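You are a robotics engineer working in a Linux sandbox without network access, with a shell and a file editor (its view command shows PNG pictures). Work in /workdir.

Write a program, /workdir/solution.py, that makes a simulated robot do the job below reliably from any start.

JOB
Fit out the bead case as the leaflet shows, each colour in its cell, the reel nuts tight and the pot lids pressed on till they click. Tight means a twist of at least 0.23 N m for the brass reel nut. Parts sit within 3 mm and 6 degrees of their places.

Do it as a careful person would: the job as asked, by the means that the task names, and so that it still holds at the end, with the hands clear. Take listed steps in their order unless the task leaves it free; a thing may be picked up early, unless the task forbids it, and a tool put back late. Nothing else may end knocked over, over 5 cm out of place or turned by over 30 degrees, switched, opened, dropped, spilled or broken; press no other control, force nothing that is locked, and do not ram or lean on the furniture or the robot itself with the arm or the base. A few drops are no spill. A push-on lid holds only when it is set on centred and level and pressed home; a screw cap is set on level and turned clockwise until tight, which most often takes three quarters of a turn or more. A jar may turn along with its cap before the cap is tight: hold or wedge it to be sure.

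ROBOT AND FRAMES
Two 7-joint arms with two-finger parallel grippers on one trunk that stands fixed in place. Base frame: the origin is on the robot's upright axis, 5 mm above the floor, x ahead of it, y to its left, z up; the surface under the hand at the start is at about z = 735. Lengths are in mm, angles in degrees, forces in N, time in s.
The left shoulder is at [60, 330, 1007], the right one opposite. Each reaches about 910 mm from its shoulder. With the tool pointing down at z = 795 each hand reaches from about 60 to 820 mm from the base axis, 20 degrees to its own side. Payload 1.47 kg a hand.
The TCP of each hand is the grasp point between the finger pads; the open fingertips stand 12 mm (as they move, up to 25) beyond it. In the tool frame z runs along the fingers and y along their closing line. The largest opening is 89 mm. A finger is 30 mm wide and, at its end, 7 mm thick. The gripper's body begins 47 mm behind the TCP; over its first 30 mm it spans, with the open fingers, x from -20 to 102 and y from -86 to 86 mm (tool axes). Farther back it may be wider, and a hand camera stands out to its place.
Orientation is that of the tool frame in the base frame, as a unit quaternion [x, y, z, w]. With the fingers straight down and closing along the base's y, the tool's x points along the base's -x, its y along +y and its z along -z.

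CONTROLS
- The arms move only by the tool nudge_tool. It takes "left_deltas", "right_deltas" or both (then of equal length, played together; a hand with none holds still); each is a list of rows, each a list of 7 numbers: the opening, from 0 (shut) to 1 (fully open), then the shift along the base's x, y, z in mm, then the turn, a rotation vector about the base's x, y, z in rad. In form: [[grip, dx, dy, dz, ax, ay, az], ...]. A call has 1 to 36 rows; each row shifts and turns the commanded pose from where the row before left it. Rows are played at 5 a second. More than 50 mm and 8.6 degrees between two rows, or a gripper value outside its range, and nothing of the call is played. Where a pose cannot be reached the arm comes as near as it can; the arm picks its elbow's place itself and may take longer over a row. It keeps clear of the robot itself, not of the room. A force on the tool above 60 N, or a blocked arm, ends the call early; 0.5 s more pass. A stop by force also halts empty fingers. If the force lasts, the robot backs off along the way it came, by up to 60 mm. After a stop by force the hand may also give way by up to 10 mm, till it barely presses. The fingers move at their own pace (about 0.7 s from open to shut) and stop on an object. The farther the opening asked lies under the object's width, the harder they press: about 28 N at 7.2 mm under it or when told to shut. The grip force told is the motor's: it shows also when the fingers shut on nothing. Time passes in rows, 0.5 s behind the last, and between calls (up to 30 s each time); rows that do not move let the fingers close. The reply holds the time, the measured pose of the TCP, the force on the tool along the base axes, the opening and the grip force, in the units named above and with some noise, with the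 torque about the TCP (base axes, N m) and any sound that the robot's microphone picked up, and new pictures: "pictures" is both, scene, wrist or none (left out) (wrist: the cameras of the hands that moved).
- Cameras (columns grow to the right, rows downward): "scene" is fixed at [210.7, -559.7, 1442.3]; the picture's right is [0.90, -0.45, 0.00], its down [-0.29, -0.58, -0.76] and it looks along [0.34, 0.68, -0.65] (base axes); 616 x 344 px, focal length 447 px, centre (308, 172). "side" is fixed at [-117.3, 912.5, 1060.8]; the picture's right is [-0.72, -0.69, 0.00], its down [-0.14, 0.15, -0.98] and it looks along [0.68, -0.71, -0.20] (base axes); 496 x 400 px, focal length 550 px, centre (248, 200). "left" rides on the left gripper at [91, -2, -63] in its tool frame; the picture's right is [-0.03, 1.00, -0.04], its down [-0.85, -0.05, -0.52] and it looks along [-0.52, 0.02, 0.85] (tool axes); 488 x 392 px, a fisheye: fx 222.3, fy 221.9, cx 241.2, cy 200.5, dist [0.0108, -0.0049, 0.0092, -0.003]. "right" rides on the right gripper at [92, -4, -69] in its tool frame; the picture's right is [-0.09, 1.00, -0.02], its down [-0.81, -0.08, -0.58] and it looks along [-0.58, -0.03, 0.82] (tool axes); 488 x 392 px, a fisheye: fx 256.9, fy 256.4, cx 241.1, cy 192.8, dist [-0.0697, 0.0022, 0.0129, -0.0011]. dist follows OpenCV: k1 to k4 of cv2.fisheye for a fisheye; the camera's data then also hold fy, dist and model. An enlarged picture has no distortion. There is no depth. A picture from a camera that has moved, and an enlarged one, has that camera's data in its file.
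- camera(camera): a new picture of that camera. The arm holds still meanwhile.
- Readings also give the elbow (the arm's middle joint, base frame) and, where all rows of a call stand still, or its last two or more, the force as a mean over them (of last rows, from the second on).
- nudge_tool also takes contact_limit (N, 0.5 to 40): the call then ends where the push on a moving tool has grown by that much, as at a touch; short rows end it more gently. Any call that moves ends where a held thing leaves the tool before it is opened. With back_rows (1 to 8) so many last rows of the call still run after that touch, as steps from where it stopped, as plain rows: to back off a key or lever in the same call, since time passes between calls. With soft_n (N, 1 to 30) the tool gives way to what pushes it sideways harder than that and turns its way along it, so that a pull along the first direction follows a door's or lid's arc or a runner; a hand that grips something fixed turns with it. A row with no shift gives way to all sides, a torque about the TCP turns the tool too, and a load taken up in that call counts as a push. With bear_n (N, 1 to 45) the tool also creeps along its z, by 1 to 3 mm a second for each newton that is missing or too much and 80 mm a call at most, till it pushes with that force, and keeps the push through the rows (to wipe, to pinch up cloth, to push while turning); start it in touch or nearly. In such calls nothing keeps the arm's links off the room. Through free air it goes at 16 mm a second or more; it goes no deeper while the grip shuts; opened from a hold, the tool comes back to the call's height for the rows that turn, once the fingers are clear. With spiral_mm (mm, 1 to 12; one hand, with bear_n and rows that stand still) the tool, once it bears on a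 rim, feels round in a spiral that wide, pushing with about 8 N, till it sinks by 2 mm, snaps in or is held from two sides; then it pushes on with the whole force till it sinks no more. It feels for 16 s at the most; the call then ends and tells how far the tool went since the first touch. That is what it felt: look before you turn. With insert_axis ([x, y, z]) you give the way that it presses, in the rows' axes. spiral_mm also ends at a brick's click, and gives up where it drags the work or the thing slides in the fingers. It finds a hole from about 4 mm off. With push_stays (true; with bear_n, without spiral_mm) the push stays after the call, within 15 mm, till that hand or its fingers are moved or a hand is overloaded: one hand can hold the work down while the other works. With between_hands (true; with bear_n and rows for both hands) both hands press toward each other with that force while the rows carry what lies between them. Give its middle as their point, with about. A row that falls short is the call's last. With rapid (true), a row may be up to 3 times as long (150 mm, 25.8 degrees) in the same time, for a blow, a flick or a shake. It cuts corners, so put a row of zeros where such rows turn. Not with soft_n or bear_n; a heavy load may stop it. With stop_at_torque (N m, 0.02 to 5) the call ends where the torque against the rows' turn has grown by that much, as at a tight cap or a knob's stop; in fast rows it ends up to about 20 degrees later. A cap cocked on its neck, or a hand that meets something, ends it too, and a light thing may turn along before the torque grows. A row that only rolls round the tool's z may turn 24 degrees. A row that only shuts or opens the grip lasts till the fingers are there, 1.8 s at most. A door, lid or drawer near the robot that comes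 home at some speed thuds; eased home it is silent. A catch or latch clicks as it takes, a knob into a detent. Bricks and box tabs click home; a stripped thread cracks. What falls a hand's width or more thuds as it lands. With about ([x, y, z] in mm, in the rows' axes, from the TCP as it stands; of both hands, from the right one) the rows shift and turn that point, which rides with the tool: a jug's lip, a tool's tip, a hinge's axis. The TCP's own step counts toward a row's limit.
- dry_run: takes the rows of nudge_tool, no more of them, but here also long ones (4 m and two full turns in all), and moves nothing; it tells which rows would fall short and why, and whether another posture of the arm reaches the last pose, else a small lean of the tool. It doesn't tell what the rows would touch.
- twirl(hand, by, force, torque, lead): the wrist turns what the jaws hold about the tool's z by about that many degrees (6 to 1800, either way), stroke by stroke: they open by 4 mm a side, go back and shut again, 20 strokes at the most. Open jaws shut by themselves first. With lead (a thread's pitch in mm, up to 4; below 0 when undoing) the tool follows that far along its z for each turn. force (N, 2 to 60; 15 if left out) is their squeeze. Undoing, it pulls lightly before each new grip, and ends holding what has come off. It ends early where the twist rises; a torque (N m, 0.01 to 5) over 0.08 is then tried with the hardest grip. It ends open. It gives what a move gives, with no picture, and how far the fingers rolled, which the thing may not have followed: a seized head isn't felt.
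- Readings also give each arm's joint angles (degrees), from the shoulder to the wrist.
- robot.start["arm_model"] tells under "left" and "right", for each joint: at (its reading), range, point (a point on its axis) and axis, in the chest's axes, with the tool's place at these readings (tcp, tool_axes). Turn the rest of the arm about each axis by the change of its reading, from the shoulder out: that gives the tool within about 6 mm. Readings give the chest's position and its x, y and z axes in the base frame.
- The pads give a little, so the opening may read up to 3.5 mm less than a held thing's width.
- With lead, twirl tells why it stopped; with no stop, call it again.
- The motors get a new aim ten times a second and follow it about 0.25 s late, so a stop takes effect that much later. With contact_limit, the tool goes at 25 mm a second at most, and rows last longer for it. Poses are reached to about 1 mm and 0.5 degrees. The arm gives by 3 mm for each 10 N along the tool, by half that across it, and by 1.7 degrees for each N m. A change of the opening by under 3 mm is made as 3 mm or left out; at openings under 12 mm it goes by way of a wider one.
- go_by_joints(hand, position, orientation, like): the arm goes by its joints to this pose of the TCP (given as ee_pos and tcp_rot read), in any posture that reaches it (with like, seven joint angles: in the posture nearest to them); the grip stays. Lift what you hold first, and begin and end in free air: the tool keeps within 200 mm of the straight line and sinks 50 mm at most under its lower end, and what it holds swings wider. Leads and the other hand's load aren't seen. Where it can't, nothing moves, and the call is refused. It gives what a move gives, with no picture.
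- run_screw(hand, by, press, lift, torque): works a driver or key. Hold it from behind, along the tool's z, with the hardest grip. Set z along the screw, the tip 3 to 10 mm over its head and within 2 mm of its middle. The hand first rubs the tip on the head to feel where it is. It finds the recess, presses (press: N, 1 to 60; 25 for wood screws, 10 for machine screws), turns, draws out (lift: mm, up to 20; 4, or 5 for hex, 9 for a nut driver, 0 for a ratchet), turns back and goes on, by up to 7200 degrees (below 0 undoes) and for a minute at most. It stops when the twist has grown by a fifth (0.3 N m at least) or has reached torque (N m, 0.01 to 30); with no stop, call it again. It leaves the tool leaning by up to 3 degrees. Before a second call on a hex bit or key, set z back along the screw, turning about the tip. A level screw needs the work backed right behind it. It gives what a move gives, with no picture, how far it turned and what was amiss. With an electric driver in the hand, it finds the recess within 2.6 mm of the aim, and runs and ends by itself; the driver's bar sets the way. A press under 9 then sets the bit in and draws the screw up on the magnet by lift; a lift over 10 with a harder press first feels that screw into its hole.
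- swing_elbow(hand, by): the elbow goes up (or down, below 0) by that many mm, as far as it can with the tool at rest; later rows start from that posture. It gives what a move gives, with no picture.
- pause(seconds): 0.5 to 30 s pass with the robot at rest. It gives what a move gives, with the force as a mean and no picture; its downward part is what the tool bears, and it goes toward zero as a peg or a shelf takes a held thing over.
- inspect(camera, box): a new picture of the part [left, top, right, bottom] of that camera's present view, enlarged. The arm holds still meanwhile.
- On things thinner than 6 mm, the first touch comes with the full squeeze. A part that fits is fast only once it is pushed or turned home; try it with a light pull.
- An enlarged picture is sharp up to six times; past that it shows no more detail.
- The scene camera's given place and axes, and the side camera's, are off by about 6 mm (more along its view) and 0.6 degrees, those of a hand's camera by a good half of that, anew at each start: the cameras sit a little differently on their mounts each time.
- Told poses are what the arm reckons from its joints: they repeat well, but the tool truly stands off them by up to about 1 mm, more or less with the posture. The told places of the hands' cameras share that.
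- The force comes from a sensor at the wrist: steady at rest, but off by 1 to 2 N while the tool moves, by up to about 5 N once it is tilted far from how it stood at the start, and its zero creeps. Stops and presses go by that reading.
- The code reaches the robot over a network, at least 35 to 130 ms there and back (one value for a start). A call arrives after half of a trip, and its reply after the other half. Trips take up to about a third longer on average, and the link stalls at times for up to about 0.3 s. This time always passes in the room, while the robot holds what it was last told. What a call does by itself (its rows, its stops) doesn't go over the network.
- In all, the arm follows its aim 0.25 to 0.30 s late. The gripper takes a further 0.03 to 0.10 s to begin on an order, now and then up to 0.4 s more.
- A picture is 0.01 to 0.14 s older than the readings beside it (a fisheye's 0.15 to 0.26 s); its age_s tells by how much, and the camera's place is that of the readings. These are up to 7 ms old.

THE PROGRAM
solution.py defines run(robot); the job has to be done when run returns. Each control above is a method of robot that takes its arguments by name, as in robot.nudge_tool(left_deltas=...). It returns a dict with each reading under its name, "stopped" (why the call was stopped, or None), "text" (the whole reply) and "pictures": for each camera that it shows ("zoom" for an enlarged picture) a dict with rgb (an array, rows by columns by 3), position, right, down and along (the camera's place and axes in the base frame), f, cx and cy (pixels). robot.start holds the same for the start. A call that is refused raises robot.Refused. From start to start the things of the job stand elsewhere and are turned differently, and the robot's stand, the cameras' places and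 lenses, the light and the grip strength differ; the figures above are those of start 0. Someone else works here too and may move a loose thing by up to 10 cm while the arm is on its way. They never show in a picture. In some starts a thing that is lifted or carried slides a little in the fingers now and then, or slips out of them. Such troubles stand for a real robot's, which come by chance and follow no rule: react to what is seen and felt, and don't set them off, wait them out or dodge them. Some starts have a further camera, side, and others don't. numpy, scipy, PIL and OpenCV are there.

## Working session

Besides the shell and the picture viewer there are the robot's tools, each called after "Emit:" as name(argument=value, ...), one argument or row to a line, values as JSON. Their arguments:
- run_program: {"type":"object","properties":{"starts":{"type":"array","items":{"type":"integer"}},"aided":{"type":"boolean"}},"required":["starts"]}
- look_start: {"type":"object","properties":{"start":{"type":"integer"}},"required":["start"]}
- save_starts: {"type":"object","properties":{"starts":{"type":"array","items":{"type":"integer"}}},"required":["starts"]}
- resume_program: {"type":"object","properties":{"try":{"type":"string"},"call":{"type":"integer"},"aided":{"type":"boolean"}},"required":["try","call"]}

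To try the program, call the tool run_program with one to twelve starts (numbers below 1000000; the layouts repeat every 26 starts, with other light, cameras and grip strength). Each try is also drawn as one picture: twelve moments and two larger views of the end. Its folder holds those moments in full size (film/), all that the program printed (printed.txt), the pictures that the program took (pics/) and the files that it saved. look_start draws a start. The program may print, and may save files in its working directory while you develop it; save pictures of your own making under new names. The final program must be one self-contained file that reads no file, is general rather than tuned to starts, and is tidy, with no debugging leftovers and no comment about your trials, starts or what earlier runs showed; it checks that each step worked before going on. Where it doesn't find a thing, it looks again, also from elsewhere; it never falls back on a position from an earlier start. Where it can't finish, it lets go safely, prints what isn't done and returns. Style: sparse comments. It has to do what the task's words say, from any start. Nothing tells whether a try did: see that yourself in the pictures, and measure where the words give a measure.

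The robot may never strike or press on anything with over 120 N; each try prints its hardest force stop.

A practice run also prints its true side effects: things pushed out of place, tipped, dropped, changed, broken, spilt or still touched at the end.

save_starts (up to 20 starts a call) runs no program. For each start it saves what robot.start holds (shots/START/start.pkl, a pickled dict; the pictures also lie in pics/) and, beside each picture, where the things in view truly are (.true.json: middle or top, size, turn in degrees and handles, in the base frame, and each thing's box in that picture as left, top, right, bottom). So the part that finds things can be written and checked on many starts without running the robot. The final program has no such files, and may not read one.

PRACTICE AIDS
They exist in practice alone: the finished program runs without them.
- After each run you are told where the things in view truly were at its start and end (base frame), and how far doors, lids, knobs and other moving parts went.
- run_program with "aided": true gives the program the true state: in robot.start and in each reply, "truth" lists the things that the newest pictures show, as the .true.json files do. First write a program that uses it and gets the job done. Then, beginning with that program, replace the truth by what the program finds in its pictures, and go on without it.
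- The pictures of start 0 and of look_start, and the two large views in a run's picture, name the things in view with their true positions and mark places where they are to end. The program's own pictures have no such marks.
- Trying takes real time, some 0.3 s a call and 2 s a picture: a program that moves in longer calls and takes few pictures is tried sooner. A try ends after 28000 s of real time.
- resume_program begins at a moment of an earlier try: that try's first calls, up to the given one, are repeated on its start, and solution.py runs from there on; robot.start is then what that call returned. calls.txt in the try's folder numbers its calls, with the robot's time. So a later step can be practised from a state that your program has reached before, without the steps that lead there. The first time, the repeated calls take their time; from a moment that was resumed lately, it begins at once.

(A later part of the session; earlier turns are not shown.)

View /workdir/tmp/a.png

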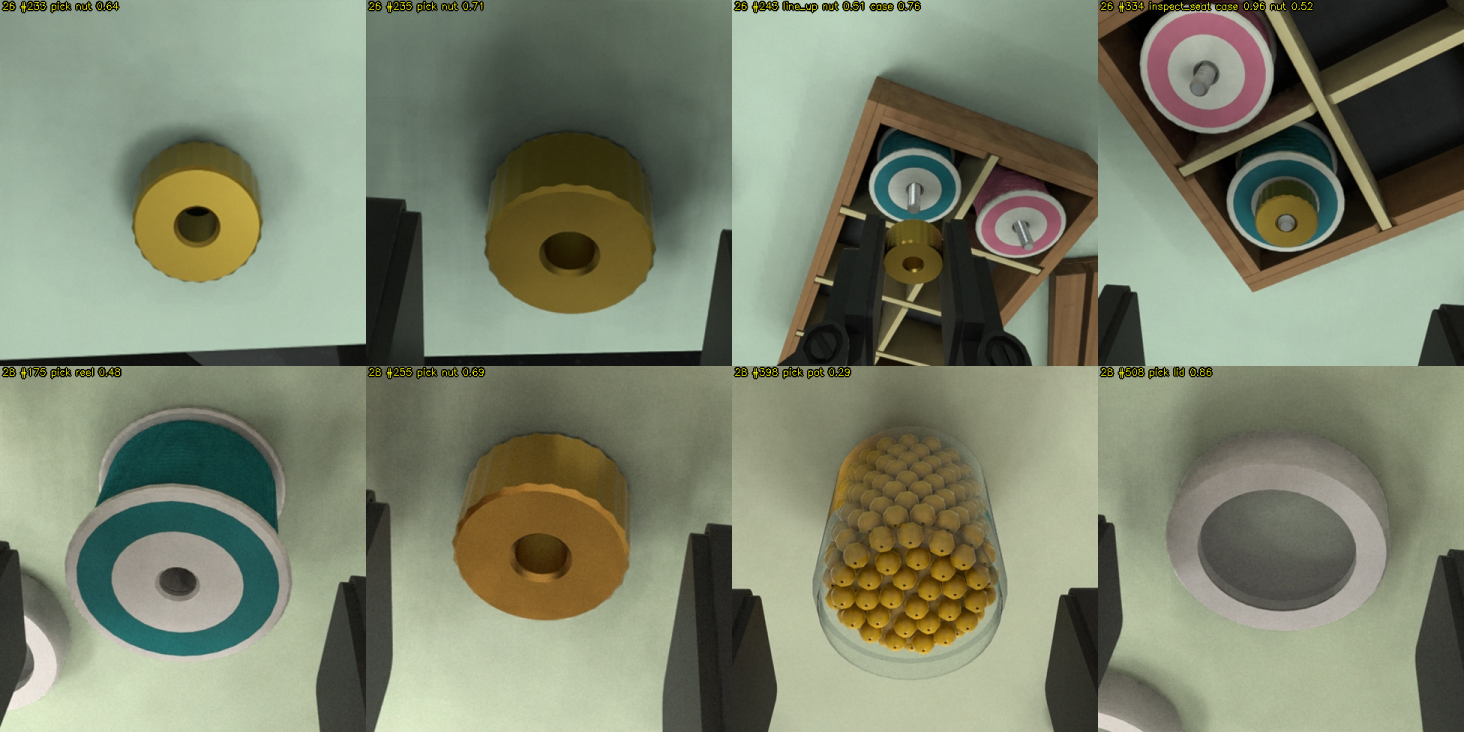

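```bash
cd /workdir; ls; wc -l src/*.py dev/*; cat src/a_base.py src/b_hand.py
```

```text
dev
pics
runs
shots
solution.py
src
start0
tmp
   116 src/a_base.py
   147 src/b_hand.py
   101 src/c_edges.py
    64 src/c_shapes.py
   134 src/d_find.py
    70 src/e_leaflet.py
   168 src/f_bench.py
   126 src/g_plan.py
   315 src/h_job.py
    27 dev/a1.py
    24 dev/a2.py
    16 dev/a3.py
    38 dev/a4.py
    35 dev/b1.py
    16 dev/b2.py
    10 dev/build.sh
    27 dev/c1.py
    28 dev/dims.py
    20 dev/e1.py
    13 dev/e10.py
    18 dev/e11.py
    13 dev/e12.py
    17 dev/e13.py
    16 dev/e14.py
    18 dev/e15.py
    17 dev/e16.py
    25 dev/e2.py
    20 dev/e3.py
    44 dev/e4.py
    29 dev/e5.py
    22 dev/e6.py
    22 dev/e7.py
    12 dev/e8.py
    12 dev/e9.py
    16 dev/m1.py
    33 dev/off.py
     6 dev/sh.py
    14 dev/show.py
    11 dev/stat.py
     7 dev/t1.py
    25 dev/t2.py
    16 dev/t3.py
    37 dev/v0.py
    67 dev/wrap.py
    72 dev/x0.py
    10 dev/x1.py
  2094 total
"""Fits out the bead case: dividers, reels, nuts, pots and lids, in the leaflet's order.

Lengths are in mm and angles in degrees. Part sizes are nominal; the set's true scale is measured on the case.
"""
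from copy import copy

import cv2
import numpy as np
from scipy import ndimage
from scipy.optimize import linear_sum_assignment
from scipy.spatial import cKDTree
from scipy.spatial.transform import Rotation

CASE_HALF, WALL, RIM, FLOOR, PITCH, POST_TIP = np.array([120.1, 63.45]), 8.7, 36.4, 7., 56.7, 53.9
RADIUS = {'reel': 22., 'nut': 11., 'pot': 22., 'lid': 22.8}
HALF_LENGTH = {'long divider': 114.7, 'short divider': 58.}
HEIGHT = {'case': RIM, 'reel': 33.3, 'nut': 12., 'pot': 52.8, 'lid': 10.8, 'long divider': 29.4, 'short divider': 29.4}
BEADS_TOP, THICKNESS, LID_SINK, NUT_SINK, THREAD_PITCH = 43., 3.7, 6.4, 6.6, 1.
CELLS = PITCH * np.array([[x, y] for y in (0.5, -0.5) for x in (1.5, 0.5, -0.5, -1.5)])
UP = np.array([0., 0., 1.])
norm = np.linalg.norm


class Trouble(Exception):
    """A step did not work; it may be tried again."""


class Lost(Trouble):
    """A thing is not where it was last seen."""


def rz(angle):
    c, s = np.cos(np.radians(angle)), np.sin(np.radians(angle))
    return np.array([[c, -s, 0], [s, c, 0], [0, 0, 1]])


def spin(vector):
    return Rotation.from_rotvec(vector, degrees=True).as_matrix()


def turn_between(a, b):
    return Rotation.from_matrix(b @ a.T).as_rotvec(degrees=True)


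def wrap(angle, period=360):
    return (angle + period / 2) % period - period / 2


def bearing(v):
    return np.degrees(np.arctan2(v[1], v[0]))


def flat(v):
    return np.asarray(v, float) * [1, 1, 0]


def tool(heading, lean=0):
    """Tool axes with the camera side toward heading and the fingers leaning that way from straight down."""
    return rz(heading) @ spin([0, -lean, 0]) @ np.diag([1., -1, -1])


def attitude(axes):
    return bearing([-axes[1, 1], axes[0, 1]]), np.degrees(np.arctan2(axes[2, 0], -axes[2, 2]))


def circle(count):
    a = np.linspace(0, 2 * np.pi, count, endpoint=False)
    return np.c_[np.cos(a), np.sin(a), 0 * a]


def corners(*ranges):
    return np.stack(np.meshgrid(*ranges, indexing='ij'), -1).reshape(-1, len(ranges)).astype(float)


def fingertip(opening):
    """How far the fingertips stand beyond the TCP."""
    return float(np.interp(opening, [4, 20, 30, 44, 50, 60, 70, 80, 89], [25, 25.4, 25.1, 23.8, 23, 21.3, 18.9, 15.8, 12.4]))


class View:
    """An enlarged picture with its camera's place."""

    def __init__(self, picture, hand):
        self.rgb = picture['rgb']
        u, _, vt = np.linalg.svd([picture['right'], picture['down'], picture['along']])
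        self.told = np.array(picture['position'], float), u @ vt
        self.f, self.centre = picture['f'], np.array([picture['cx'], picture['cy']]) - 0.5
        pixels = self.rgb[::4, ::4].reshape(-1, 3)
        self.palest = np.median(pixels[pixels.min(1) >= 0.65 * np.percentile(pixels.min(1), 90)], axis=0) + 1
        self.hand, self.tool = hand, (hand.pos, hand.axes, hand.opening)
        self.correct(hand.mount)

    @property
    def white(self):
        return self.palest if self.hand.tint is None else self.palest.mean() * self.hand.tint

    def correct(self, mount):
        pos, axes = self.told
        self.pos, self.axes = pos + mount[:3] @ axes, spin(mount[3:]).T @ axes

    def project(self, points):
        v = (points - self.pos) @ self.axes.T
        return self.centre + self.f * v[..., :2] / np.maximum(v[..., 2:], 1e-3)

    def ray(self, pixels):
        x = (pixels - self.centre) / self.f
        return np.concatenate([x, np.ones_like(x[..., :1])], -1) @ self.axes

    def on_level(self, pixels, z):
        d = self.ray(pixels)
        return self.pos + d * ((z - self.pos[2]) / d[..., 2])[..., None]

    def sample(self, pixels, image=None):
        image = self.rgb.astype(np.float32) if image is None else image
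        grid = np.clip(pixels, -9, 9999).astype(np.float32).reshape(-1, pixels.shape[-2], 2)
        return cv2.remap(image, grid, None, cv2.INTER_LINEAR).reshape(pixels.shape[:-1] + image.shape[2:])


STILL = np.zeros(3), np.zeros(3)


class Hand:
    OPEN = 89.
    JOINT_STIFFNESS = np.array([1500, 1500, 1000, 1000, 1000, 800, 800]) * 1e3

    def __init__(self, robot, name):
        self.robot, self.name = robot, name
        self.side = 1 if name == 'left' else -1
        self.model, self.lens = robot.start['arm_model'][name], robot.start['pictures'][name]
        self.shoulder = np.add(robot.start['chest position'], self.model['point'][0])
        self.mount, self.tint = np.zeros(6), None
        self.load, self.hold, self.parked = None, None, False
        self.read(robot.start)
        self.aim, self.jaw = (self.pos, self.axes), self.opening
        self.lens_pos = (self.lens['position'] - self.pos) @ self.axes
        self.lens_axes = np.array([self.lens[k] for k in ('right', 'down', 'along')]) @ self.axes

    def read(self, reply):
        def get(key):
            return np.array(reply[f'{self.name}_{key}'], float)
        self.pos, self.axes = get('ee_pos'), Rotation.from_quat(get('tcp_rot')).as_matrix()
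        self.force = get('mean force' if f'{self.name}_mean force' in reply else 'ft_force')
        self.torque, self.opening, self.joints = get('wrist_torque'), float(get('opening')), get('joint angles')
        self.stopped, self.text = reply.get('stopped'), reply.get('text', '')

    def play(self, steps, **options):
        """Plays rows of (shift, turn in degrees) with the jaws as last set; False if they were stopped."""
        self.parked = False
        for i in range(0, len(steps), 36):
            rows = [[float(v) for v in (np.clip(self.jaw / self.OPEN, 0, 1), *shift, *np.radians(turn))]
                    for shift, turn in steps[i:i + 36]]
            self.read(self.robot.nudge_tool(**{f'{self.name}_deltas': rows}, **options))
            if self.stopped:
                self.aim = self.pos, self.axes
                return False
            for shift, turn in steps[i:i + 36]:
                self.aim = self.aim[0] + shift, spin(turn) @ self.aim[1]
        return True

    def rest(self, rows=2):
        self.play([STILL] * rows)

    def jaws(self, opening):
        self.jaw = opening
        self.rest(1)

    def twist(self, pos, heading):
        return wrap(heading - bearing(pos - self.shoulder))

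    def slack(self, pos, axes):
        """How much farther out than this pose the arm could reach."""
        wrist = pos - 247 * axes[:, 2] - self.shoulder
        return 76 + np.sqrt(max(622 ** 2 - wrist[2] ** 2, 0)) - norm(wrist[:2])

    def within_reach(self, pos, axes):
        outward = flat(pos - 247 * axes[:, 2] - self.shoulder)
        return pos + min(self.slack(pos, axes), 0) * outward / norm(outward), axes

    def give(self):
        """How far the tool gives, along each base axis, for each newton that pushes it up."""
        points = np.array(self.model['point'] + [self.model['tcp']], float)
        axes = np.array(self.model['axis'], float)
        for i, angle in enumerate(self.joints - self.model['at']):
            turn = spin(angle * axes[i])
            points[i:], axes[i:] = points[i] + (points[i:] - points[i]) @ turn.T, axes[i:] @ turn.T
        levers = np.cross(axes, points[-1] - points[:-1])
        return levers[:, 2] / self.JOINT_STIFFNESS @ levers + 0.3 * UP

    def path(self, pos, axes, start):
        """Poses along a straight move that eases in and out and keeps the last joint off its dead zone."""
        pos0, axes0 = start
        sweep = self.twist(pos, attitude(axes)[0]) - self.twist(pos0, attitude(axes0)[0])
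        sweep += wrap(bearing(pos - self.shoulder) - bearing(pos0 - self.shoulder))
        tilt = turn_between(axes0, rz(-sweep) @ axes)
        rows = max(norm(pos - pos0) / 42, np.hypot(sweep, norm(tilt)) / 8.3)
        shares = np.cumsum([0.5] + [1.] * int(rows) + [0.5, 0.2] if rows > 0.1 else [1])
        return [(pos0 + t * (pos - pos0), rz(t * sweep) @ spin(t * tilt) @ axes0) for t in shares / shares[-1]]

    def go(self, pos, axes, via=()):
        """Moves through free air and makes sure that the tool has arrived."""
        pos = np.array(pos, float)
        for _ in range(3):
            poses = [self.aim]
            for pose in [*via, (pos, axes)]:
                poses += self.path(*pose, poses[-1])
            if not self.play([(b[0] - a[0], turn_between(a[1], b[1])) for a, b in zip(poses, poses[1:])] + [STILL] * 2):
                raise Trouble(f'the {self.name} hand was stopped on its way')
            via, miss, skew = (), self.pos - pos, turn_between(axes, self.axes)
            if norm(miss) < 2.5 and norm(skew) < 1.2:
                self.aim = pos + 0.3 * miss, spin(0.3 * skew) @ axes
                return
            self.rest()
            self.aim = self.pos, self.axes
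        raise Trouble(f'the {self.name} hand does not reach its aim')

    def shift(self, by, pace, **options):
        """A straight move at pace mm a row; False if it was stopped."""
        count = int(norm(by) / pace) + 1
        return self.play([(by / count, STILL[1])] * count, **options)

    def feel(self, pos, pace=2, limit=2.5):
        """Creeps to pos; False if it met something on the way."""
        return self.shift(pos - self.aim[0], pace, contact_limit=limit)

    def roll(self, angle, pace, rise=0, **options):
        count = int(np.ceil(abs(angle) / pace))
        return self.play([(rise / count * UP, -angle / count * self.aim[1][:, 2])] * count, **options)

    def press(self, force, until=None):
        """From a touch, presses straight down till the force is reached or a sound is heard, and lets up again."""
        give, start, loaded, heard = self.give(), self.pos, 0, False
        self.rest()
        while self.force[2] < force and start[2] - self.pos[2] < 0.1 * force + 8 and loaded < 2 * force + 10 and not heard:
            step = float(np.clip(force + 1 - self.force[2], 2, 6))
            sideways = np.clip(flat(0.7 * (start - self.pos) + 0.2 * self.force), -1, 1)
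            if not self.play([(sideways - step * give, STILL[1])]):
                break
            loaded, heard = loaded + step, bool(until and until in self.text)
        self.play([(max(self.force[2], 0) / 3 * give, STILL[1])] * 3)
        return heard

    def rest_pose(self):
        return np.array([330., 560. * self.side, 1030.]), tool(40 * self.side)

    def park(self):
        pos, axes = self.rest_pose()
        self.read(self.robot.go_by_joints(hand=self.name, position=pos.tolist(), like=[-40., -20., 0., 135., 0., 65., 0.],
                                          orientation=Rotation.from_matrix(axes).as_quat().tolist()))
        self.aim, self.parked = (self.pos, self.axes), True

    def look(self, points):
        """An enlarged picture from this hand's camera that takes in the points."""
        lens = self.lens
        v = ((points - self.pos) @ self.axes - self.lens_pos) @ self.lens_axes.T
        off_axis = norm(v[:, :2], axis=1) + 1e-9
        angle = np.minimum(np.arctan2(off_axis, v[:, 2]), 1.2)
        radius = angle * np.polyval([*lens['dist'][::-1], 1], angle ** 2)
        size = np.array(lens['rgb'].shape[1::-1])
        pixels = np.clip([lens['cx'], lens['cy']] + v[:, :2] * (radius / off_axis)[:, None] * [lens['f'], lens['fy']], 0, size)
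        half = np.clip(np.ptp(pixels, axis=0).max() / 2, 25, size.min() / 2)
        middle = np.clip((pixels.min(0) + pixels.max(0)) / 2, half, size - half)
        box = np.round([*(middle - half), *(middle + half)]).astype(int).tolist()
        return View(self.robot.inspect(camera=self.name, box=box)['pictures']['zoom'], self)
```

```bash
cd /workdir; cat src/c_edges.py src/c_shapes.py src/d_find.py
```

```text
RED, BLUE, YELLOW, LIGHT, ANY = np.array([[1, 0, 0], [0, 0, 1], [0.5, 0.5, -1], [0.33, 0.33, 0.33], [0, 0, 0]])


def gripper_boxes(opening):
    """The hand as boxes (low corner, high corner) in its tool frame."""
    tip, y = fingertip(opening), opening / 2
    wide = max(60, y + 42)
    half = np.array([[[-15, y, tip - 42], [15, y + 7, tip]], [[-7, y, tip - 42], [7, y + 14, tip - 11]],
                     [[-18, y, -60], [18, y + 27, tip - 41]], [[-20, 0, -80], [20, wide, tip - 58]],
                     [[-42, 0, -300], [48, 64, -58]], [[48, 0, -130], [112, 26, -45]]])
    return np.concatenate([half, np.sort(half * [1, -1, 1], axis=1)])


def clearance(pos, axes, opening, points):
    local, boxes = ((points - pos) @ axes)[:, None], gripper_boxes(opening)
    return norm(local - np.clip(local, boxes[:, 0], boxes[:, 1]), axis=2).min(initial=99)


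def seen(view, points):
    """Which points lie in the picture and are not behind the camera's own fingers."""
    pixels = view.project(points)
    good = ((pixels > 2) & (pixels < np.array(view.rgb.shape[1::-1]) - 3)).all(-1)
    pos, axes, opening = view.tool
    eye, rays = (view.pos - pos) @ axes, (points - view.pos) @ axes + 1e-9
    for low, high in gripper_boxes(opening):
        if high[0] < eye[0]:
            a, b = (low - 1 - eye) / rays, (high + 1 - eye) / rays
            enter, leave = np.minimum(a, b).max(-1), np.maximum(a, b).min(-1)
            good &= (enter > leave) | (enter > 1) | (leave < 0)
    return good


def edge(points, along, across, change):
    """Rows of: point, direction of the edge, direction across it, and the colour that grows that way."""
    return np.hstack(np.broadcast_arrays(np.atleast_2d(points), along, across, change)).astype(float)


def line(a, b, across, change, count):
    along = np.subtract(b, a)
    return edge(np.linspace(a, b, count), along / norm(along), across, change)


def hoop(radius, z, change, count=48):
    return edge(radius * circle(count) + z * UP, np.cross(UP, circle(count)), circle(count), change)


def match_edges(view, edges, pos, axes, reach):
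    """Seeks each edge point up to reach mm across its edge; gives the rows found, their pixels and normals."""
    points = pos + edges[:, :3] @ axes.T
    pixels = view.project(points)
    along = view.project(points + 0.1 * edges[:, 3:6] @ axes.T) - pixels
    normals = along[:, ::-1] * [1, -1] / (norm(along, axis=1)[:, None] + 1e-9)
    across = view.project(points + 0.1 * edges[:, 6:9] @ axes.T) - pixels
    normals *= np.sign((normals * across).sum(1))[:, None]
    width = float(np.clip(reach * view.f / norm(pos - view.pos), 2, 60))
    offsets = np.arange(-int(2 * width) - 4, int(2 * width) + 5) / 2
    image = cv2.GaussianBlur(view.rgb.astype(np.float32), (0, 0), 0.7)
    grid = pixels[:, None] + offsets[:, None] * normals[:, None]
    profile = sum(view.sample(grid + k * (normals[:, ::-1] * [1, -1])[:, None], image) for k in (-1.5, 0, 1.5)) / 3
    slope = ndimage.gaussian_filter1d(profile, 1.2, axis=1, order=1, mode='nearest') * 2 / view.white
    score = np.where(edges[:, 9:].any(1)[:, None], (slope * edges[:, None, 9:]).sum(2), norm(slope, axis=2) / 2)
    score *= ((grid > 3) & (grid < np.array(view.rgb.shape[1::-1]) - 4)).all(2)
    best = (score * np.exp(-0.5 * (offsets / width) ** 2))[:, 4:-4].argmax(1) + 4
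    before, peak, after = (score[np.arange(len(edges)), best + k] for k in (-1, 0, 1))
    visible = seen(view, points)
    found = visible & (peak > 0.012) & (peak >= before) & (peak >= after)
    shift = offsets[best] + 0.25 * (after - before) / np.maximum(2 * peak - before - after, 1e-9)
    return found, pixels + shift[:, None] * normals, normals, visible.sum()


def fit(views, shape, place, spread, reaches=(4, 2, 1)):
    """Fits a shape to the pictures' edges.

    place(x) gives the shape's position and scaled axes; x starts at zero and is expected within spread.
    shape(eye) gives the edges to be seen from eye, in the shape's own frame.
    Returns x and the share of the edge points that agree with it.
    """
    spread = np.array(spread, float)
    x, share = 0 * spread, 0.
    for reach in reaches:
        pos, axes = place(x)
        matches, total = [], 0
        for view in views:
            edges = shape(np.linalg.solve(axes, view.pos - pos))
            found, pixels, normals, count = match_edges(view, edges, pos, axes, reach)
            grain = np.hypot(0.4, 0.12 * view.f / norm(pos - view.pos))
            matches.append((view, edges[found, :3], pixels[found], normals[found] / grain))
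            total += count

        def misses(x):
            pos, axes = place(x)
            return np.concatenate([((v.project(pos + p @ axes.T) - at) * n).sum(1) for v, p, at, n in matches])
        for soft in (4 * reach, 2 * reach, reach, reach):
            miss = misses(x)
            slopes = np.array([misses(x + step) - miss for step in np.diag(spread * 1e-3)]).T * 1e3
            weighted = slopes.T * 0.2 / (1 + (miss / max(soft, 1)) ** 2)
            x = x - spread * np.linalg.solve(weighted @ slopes + np.eye(len(x)), weighted @ miss + x / spread)
        share = (abs(misses(x)) < 2.5).sum() / max(total, 20)
    return x, share


def barrel(eye, radius, low, high, change):
    """The outline of an upright cylinder."""
    foot, top = hoop(radius, low, change), hoop(radius, high, change)
    near = circle(48) @ eye > radius
    edges = [foot[near], top[~near]]
    if norm(eye[:2]) > 1.5 * radius:
        for side in (-1, 1):
            out = rz(bearing(eye) + side * np.degrees(np.arccos(radius / norm(eye[:2]))))[:, 0]
            edges.append(line(radius * out + low * UP, radius * out + high * UP, out, change, int((high - low) / 2.2)))
    return np.vstack(edges)


def case_edges(eye):
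    edges = []
    for k in range(4):
        (depth, width), (out, along, _) = np.roll(CASE_HALF, k), rz(90 * k).T

        def side(inset, z, change):
            middle, half = (depth - inset) * out + z * UP, (width - inset - 3) * along
            edges.append(line(middle - half, middle + half, out, change, int(width / 3)))
        side(WALL, RIM, RED)
        if eye @ out < depth - 3:
            side(0, RIM, BLUE)
        elif eye @ out - depth > 0.12 * eye[2]:
            side(0, 0, BLUE)
            side(0, RIM, -RED)
    return np.vstack(edges)


def divider_edges(eye, half):
    (along, across, _), top = np.eye(3), HEIGHT['long divider'] * UP
    edges = []
    for side in (-1, 1):
        face, end = side * THICKNESS / 2 * across, side * half * along
        facing = side * eye[1] > 0.08 * eye[2]
        edges.append(line(top + face - 0.97 * end, top + face + 0.97 * end, side * across,
                          -LIGHT if facing else ANY, int(half / 3)))
        edges.append(line(top + end - 0.3 * face, top + end + 0.3 * face, side * along, ANY, 5))
    return np.vstack(edges)


class Part:
    """A thing of the set; pos is the middle of its foot."""

    def __init__(self, kind, pos, yaw=0, colour=(1, 1, 1)):
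        self.kind, self.pos, self.axes, self.colour = kind, np.array(pos, float), rz(yaw), np.array(colour, float)
        self.seat = None

    def edges(self, eye):
        top = HEIGHT[self.kind]
        if self.kind == 'case':
            return case_edges(eye)
        if self.kind == 'reel':
            return np.vstack([hoop(12.8, top, -LIGHT), hoop(20.2, top, LIGHT)])
        if self.kind == 'lid':
            return np.vstack([hoop(16, top, LIGHT), hoop(22.3, top, -LIGHT)])
        if self.kind == 'nut':
            return barrel(eye, RADIUS['nut'], 0, top, -YELLOW)
        if self.kind == 'pot':
            chroma = self.colour - self.colour.mean()
            return barrel(eye, 20, 3, BEADS_TOP, -chroma / norm(chroma))
        return divider_edges(eye, HALF_LENGTH[self.kind])


def blend(views, grid):
    """The colours at a grid of points as a mean over the views, with the table's colour as white."""
    total, weights = np.zeros(grid.shape, np.float32), np.full(grid.shape[:2], 1e-4, np.float32)
    for view in views:
        coarse = grid[::4, ::4]
        rays = coarse - view.pos
        weight = ndimage.uniform_filter(seen(view, coarse) * 1., 5) * 2 - 1
        weight = np.maximum(weight, 0) ** 2 * (rays[..., 2] / norm(rays, axis=2)) ** 4
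        for box in ndimage.find_objects((weight > 1e-3) * 1):
            part = tuple(slice(4 * b.start, 4 * b.stop) for b in box)
            fine = cv2.resize(weight[box], grid[part].shape[1::-1])
            total[part] += fine[..., None] * (view.sample(view.project(grid[part])) / view.white - 1)
            weights[part] += fine
    return 1 + total / weights[..., None]


def level(middle, half, step):
    x, y = (np.arange(-int(h / step), int(h / step) + 1) * step for h in np.broadcast_to(half, 2))
    return middle + corners(x, y, [0]).reshape(len(x), len(y), 3)


def hsv(colours):
    colours = np.asarray(colours, np.float32)
    return np.moveaxis(cv2.cvtColor(colours.reshape(-1, 1, 3), cv2.COLOR_RGB2HSV).reshape(colours.shape), -1, 0)


def ramp(value, zero, one):
    return np.clip((value - zero) / (one - zero), 0, 1)


def correlate(image, pattern, mask, noise):
    """Normalised correlation; contrast below noise counts for little."""
    image, mask = image.astype(np.float32), mask / mask.sum()
    pattern = pattern - (pattern * mask).sum()
    pattern = pattern / np.sqrt((pattern ** 2 * mask).sum())
    variance = cv2.filter2D(image ** 2, -1, mask) - cv2.filter2D(image, -1, mask) ** 2
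    return cv2.filter2D(image, -1, pattern * mask) / np.sqrt(np.maximum(variance, 0) + noise ** 2)


def peaks(score, count, gap):
    score, found = score.copy(), []
    for _ in range(count):
        i, j = np.unravel_index(score.argmax(), score.shape)
        found.append(((i, j), float(score[i, j])))
        cv2.circle(score, (int(j), int(i)), int(gap), -1, -1)
    return found


def round_score(kind, image, step):
    """How much each spot of a level picture looks like the top of this kind of part; step is in nominal mm."""
    r = norm(level(0 * UP, RADIUS[kind] + 6, step), axis=2)
    hue, saturation, value = hsv(image)

    def mean(feature, low, high):
        band = ((r >= low) & (r < high)).astype(float)
        return cv2.filter2D(feature.astype(np.float32), -1, band / band.sum())

    def band(low, high):
        return ramp(r, low - 0.8, low + 0.8) * ramp(r, high + 0.8, high - 0.8)
    if kind == 'lid':
        score = correlate(image.min(2), band(16, 22.3) + 0.3 * (r < 16), (r > 13) & (r < 26), 0.03)
        return score * ramp(mean(saturation, 0, 21), 0.3, 0.2)
    if kind == 'reel':
        score = correlate(image.min(2), band(3.5, 12.8) + band(20.2, 22), r < 22, 0.04)
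        return score * ramp(mean(saturation, 14, 19), 0.15, 0.3)
    if kind == 'nut':
        score = correlate(image[..., 0] + image[..., 1] - 2 * image[..., 2], band(3.3, 11), r < 15, 0.08)
        return score * ramp(mean(abs(hue - 42) < 22, 5, 10), 0.5, 0.85)
    grain = abs(value - cv2.GaussianBlur(value, (0, 0), 2.5 / step)) / (value + 0.1)
    score = correlate(saturation, band(-9, 20), r < 27, 0.05)
    return score * ramp(mean(saturation, 0, 15), 0.3, 0.45) * ramp(mean(grain, 0, 13), 0.008, 0.028)


def spot_round(kind, views, middle, half, scale, count):
    """The likeliest places of such parts standing on the level of middle: (foot, score, colour)."""
    rise, step = scale * (BEADS_TOP if kind == 'pot' else HEIGHT[kind]) * UP, 1.25
    points = level(middle + rise, half, step)
    image = blend(views, points)
    low, high = {'reel': (14.5, 18.5), 'pot': (0, 14)}.get(kind, (5, 10))
    spots = []
    for at, score in peaks(round_score(kind, image, step / scale), count, 1.8 * RADIUS[kind] / step):
        r = norm(points - points[at], axis=2) / scale
        spots.append((points[at] - rise, score, np.median(image[(r > low) & (r < high)], axis=0)))
    return spots


def spot_dividers(kinds, views, middle, half, scale, yaws, barred):
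    """The likeliest place of each divider, long before short: (foot, score, yaw)."""
    rise, step = scale * HEIGHT[kinds[0]] * UP, 1.5
    points = level(middle + rise, half, step)
    red, green, blue = np.moveaxis(blend(views, points), 2, 0)
    ridge = cv2.morphologyEx(red + green - blue, cv2.MORPH_TOPHAT, cv2.getStructuringElement(cv2.MORPH_ELLIPSE, (7, 7)))
    ridge = ramp(ridge, 0, 0.35) * ramp(red / (green + 0.01), 1.36, 1.24) * ramp(blue / (green + 0.01), 0.99, 0.92)
    ridge[barred(points)] = 0
    spots = []
    for kind in kinds:
        length = scale * HALF_LENGTH[kind]
        offsets, best = level(0 * UP, length + 14, step), (-1,)
        for yaw in yaws:
            along, across, _ = np.moveaxis(abs(offsets @ rz(yaw)), 2, 0)
            top, beyond = ramp(across, 2.5, 0.5) * (along < length), (across < 3) & (abs(along - length - 8) < 5)
            score = cv2.filter2D(ridge, -1, (top - beyond) / top.sum())
            at = np.unravel_index(score.argmax(), score.shape)
            best = max(best, (float(score[at]), at, yaw))
        score, at, yaw = best
        spots.append((points[at] - rise, score, yaw))
        ridge[(abs((points - points[at]) @ rz(yaw)) < [length + 10, 12, 1]).all(2)] = 0
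    return spots


def spot_case(views, middle, half):
    """The case's rough place, from its dark lining inside the brown rim: (rim's middle, score, yaw)."""
    points, offsets = level(middle, half, 4), level(0 * UP, 160, 4)
    image = blend(views, points)
    dark, brown = ramp(image.max(2), 0.75, 0.45), ramp(image[..., 0] - image[..., 2], 0.05, 0.25)
    best = (-9,)
    for yaw in range(0, 180, 3):
        out = (abs(offsets @ rz(yaw))[..., :2] - [124, 65]).max(2)
        lining, rim, around = out < -18, abs(out + 5) < 6, abs(out - 14) < 5
        score = (cv2.filter2D(dark, -1, lining / lining.sum() - around / around.sum()) +
                 cv2.filter2D(brown, -1, rim / rim.sum() - lining / lining.sum()))
        at = np.unravel_index(score.argmax(), score.shape)
        best = max(best, (float(score[at]) / 2, at, yaw))
    return points[best[1]], best[0], best[2]


def spot_clutter(views, middle, half):
    """The points of a level that don't look like bare table."""
    ground = level(middle, half, 2.5)
    light = blend(views, ground).min(2)
    busy = (cv2.morphologyEx(light, cv2.MORPH_GRADIENT, np.ones((3, 3))) > 0.15) | (light < 0.55)
    return ground[::2, ::2][busy[::2, ::2]]
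```

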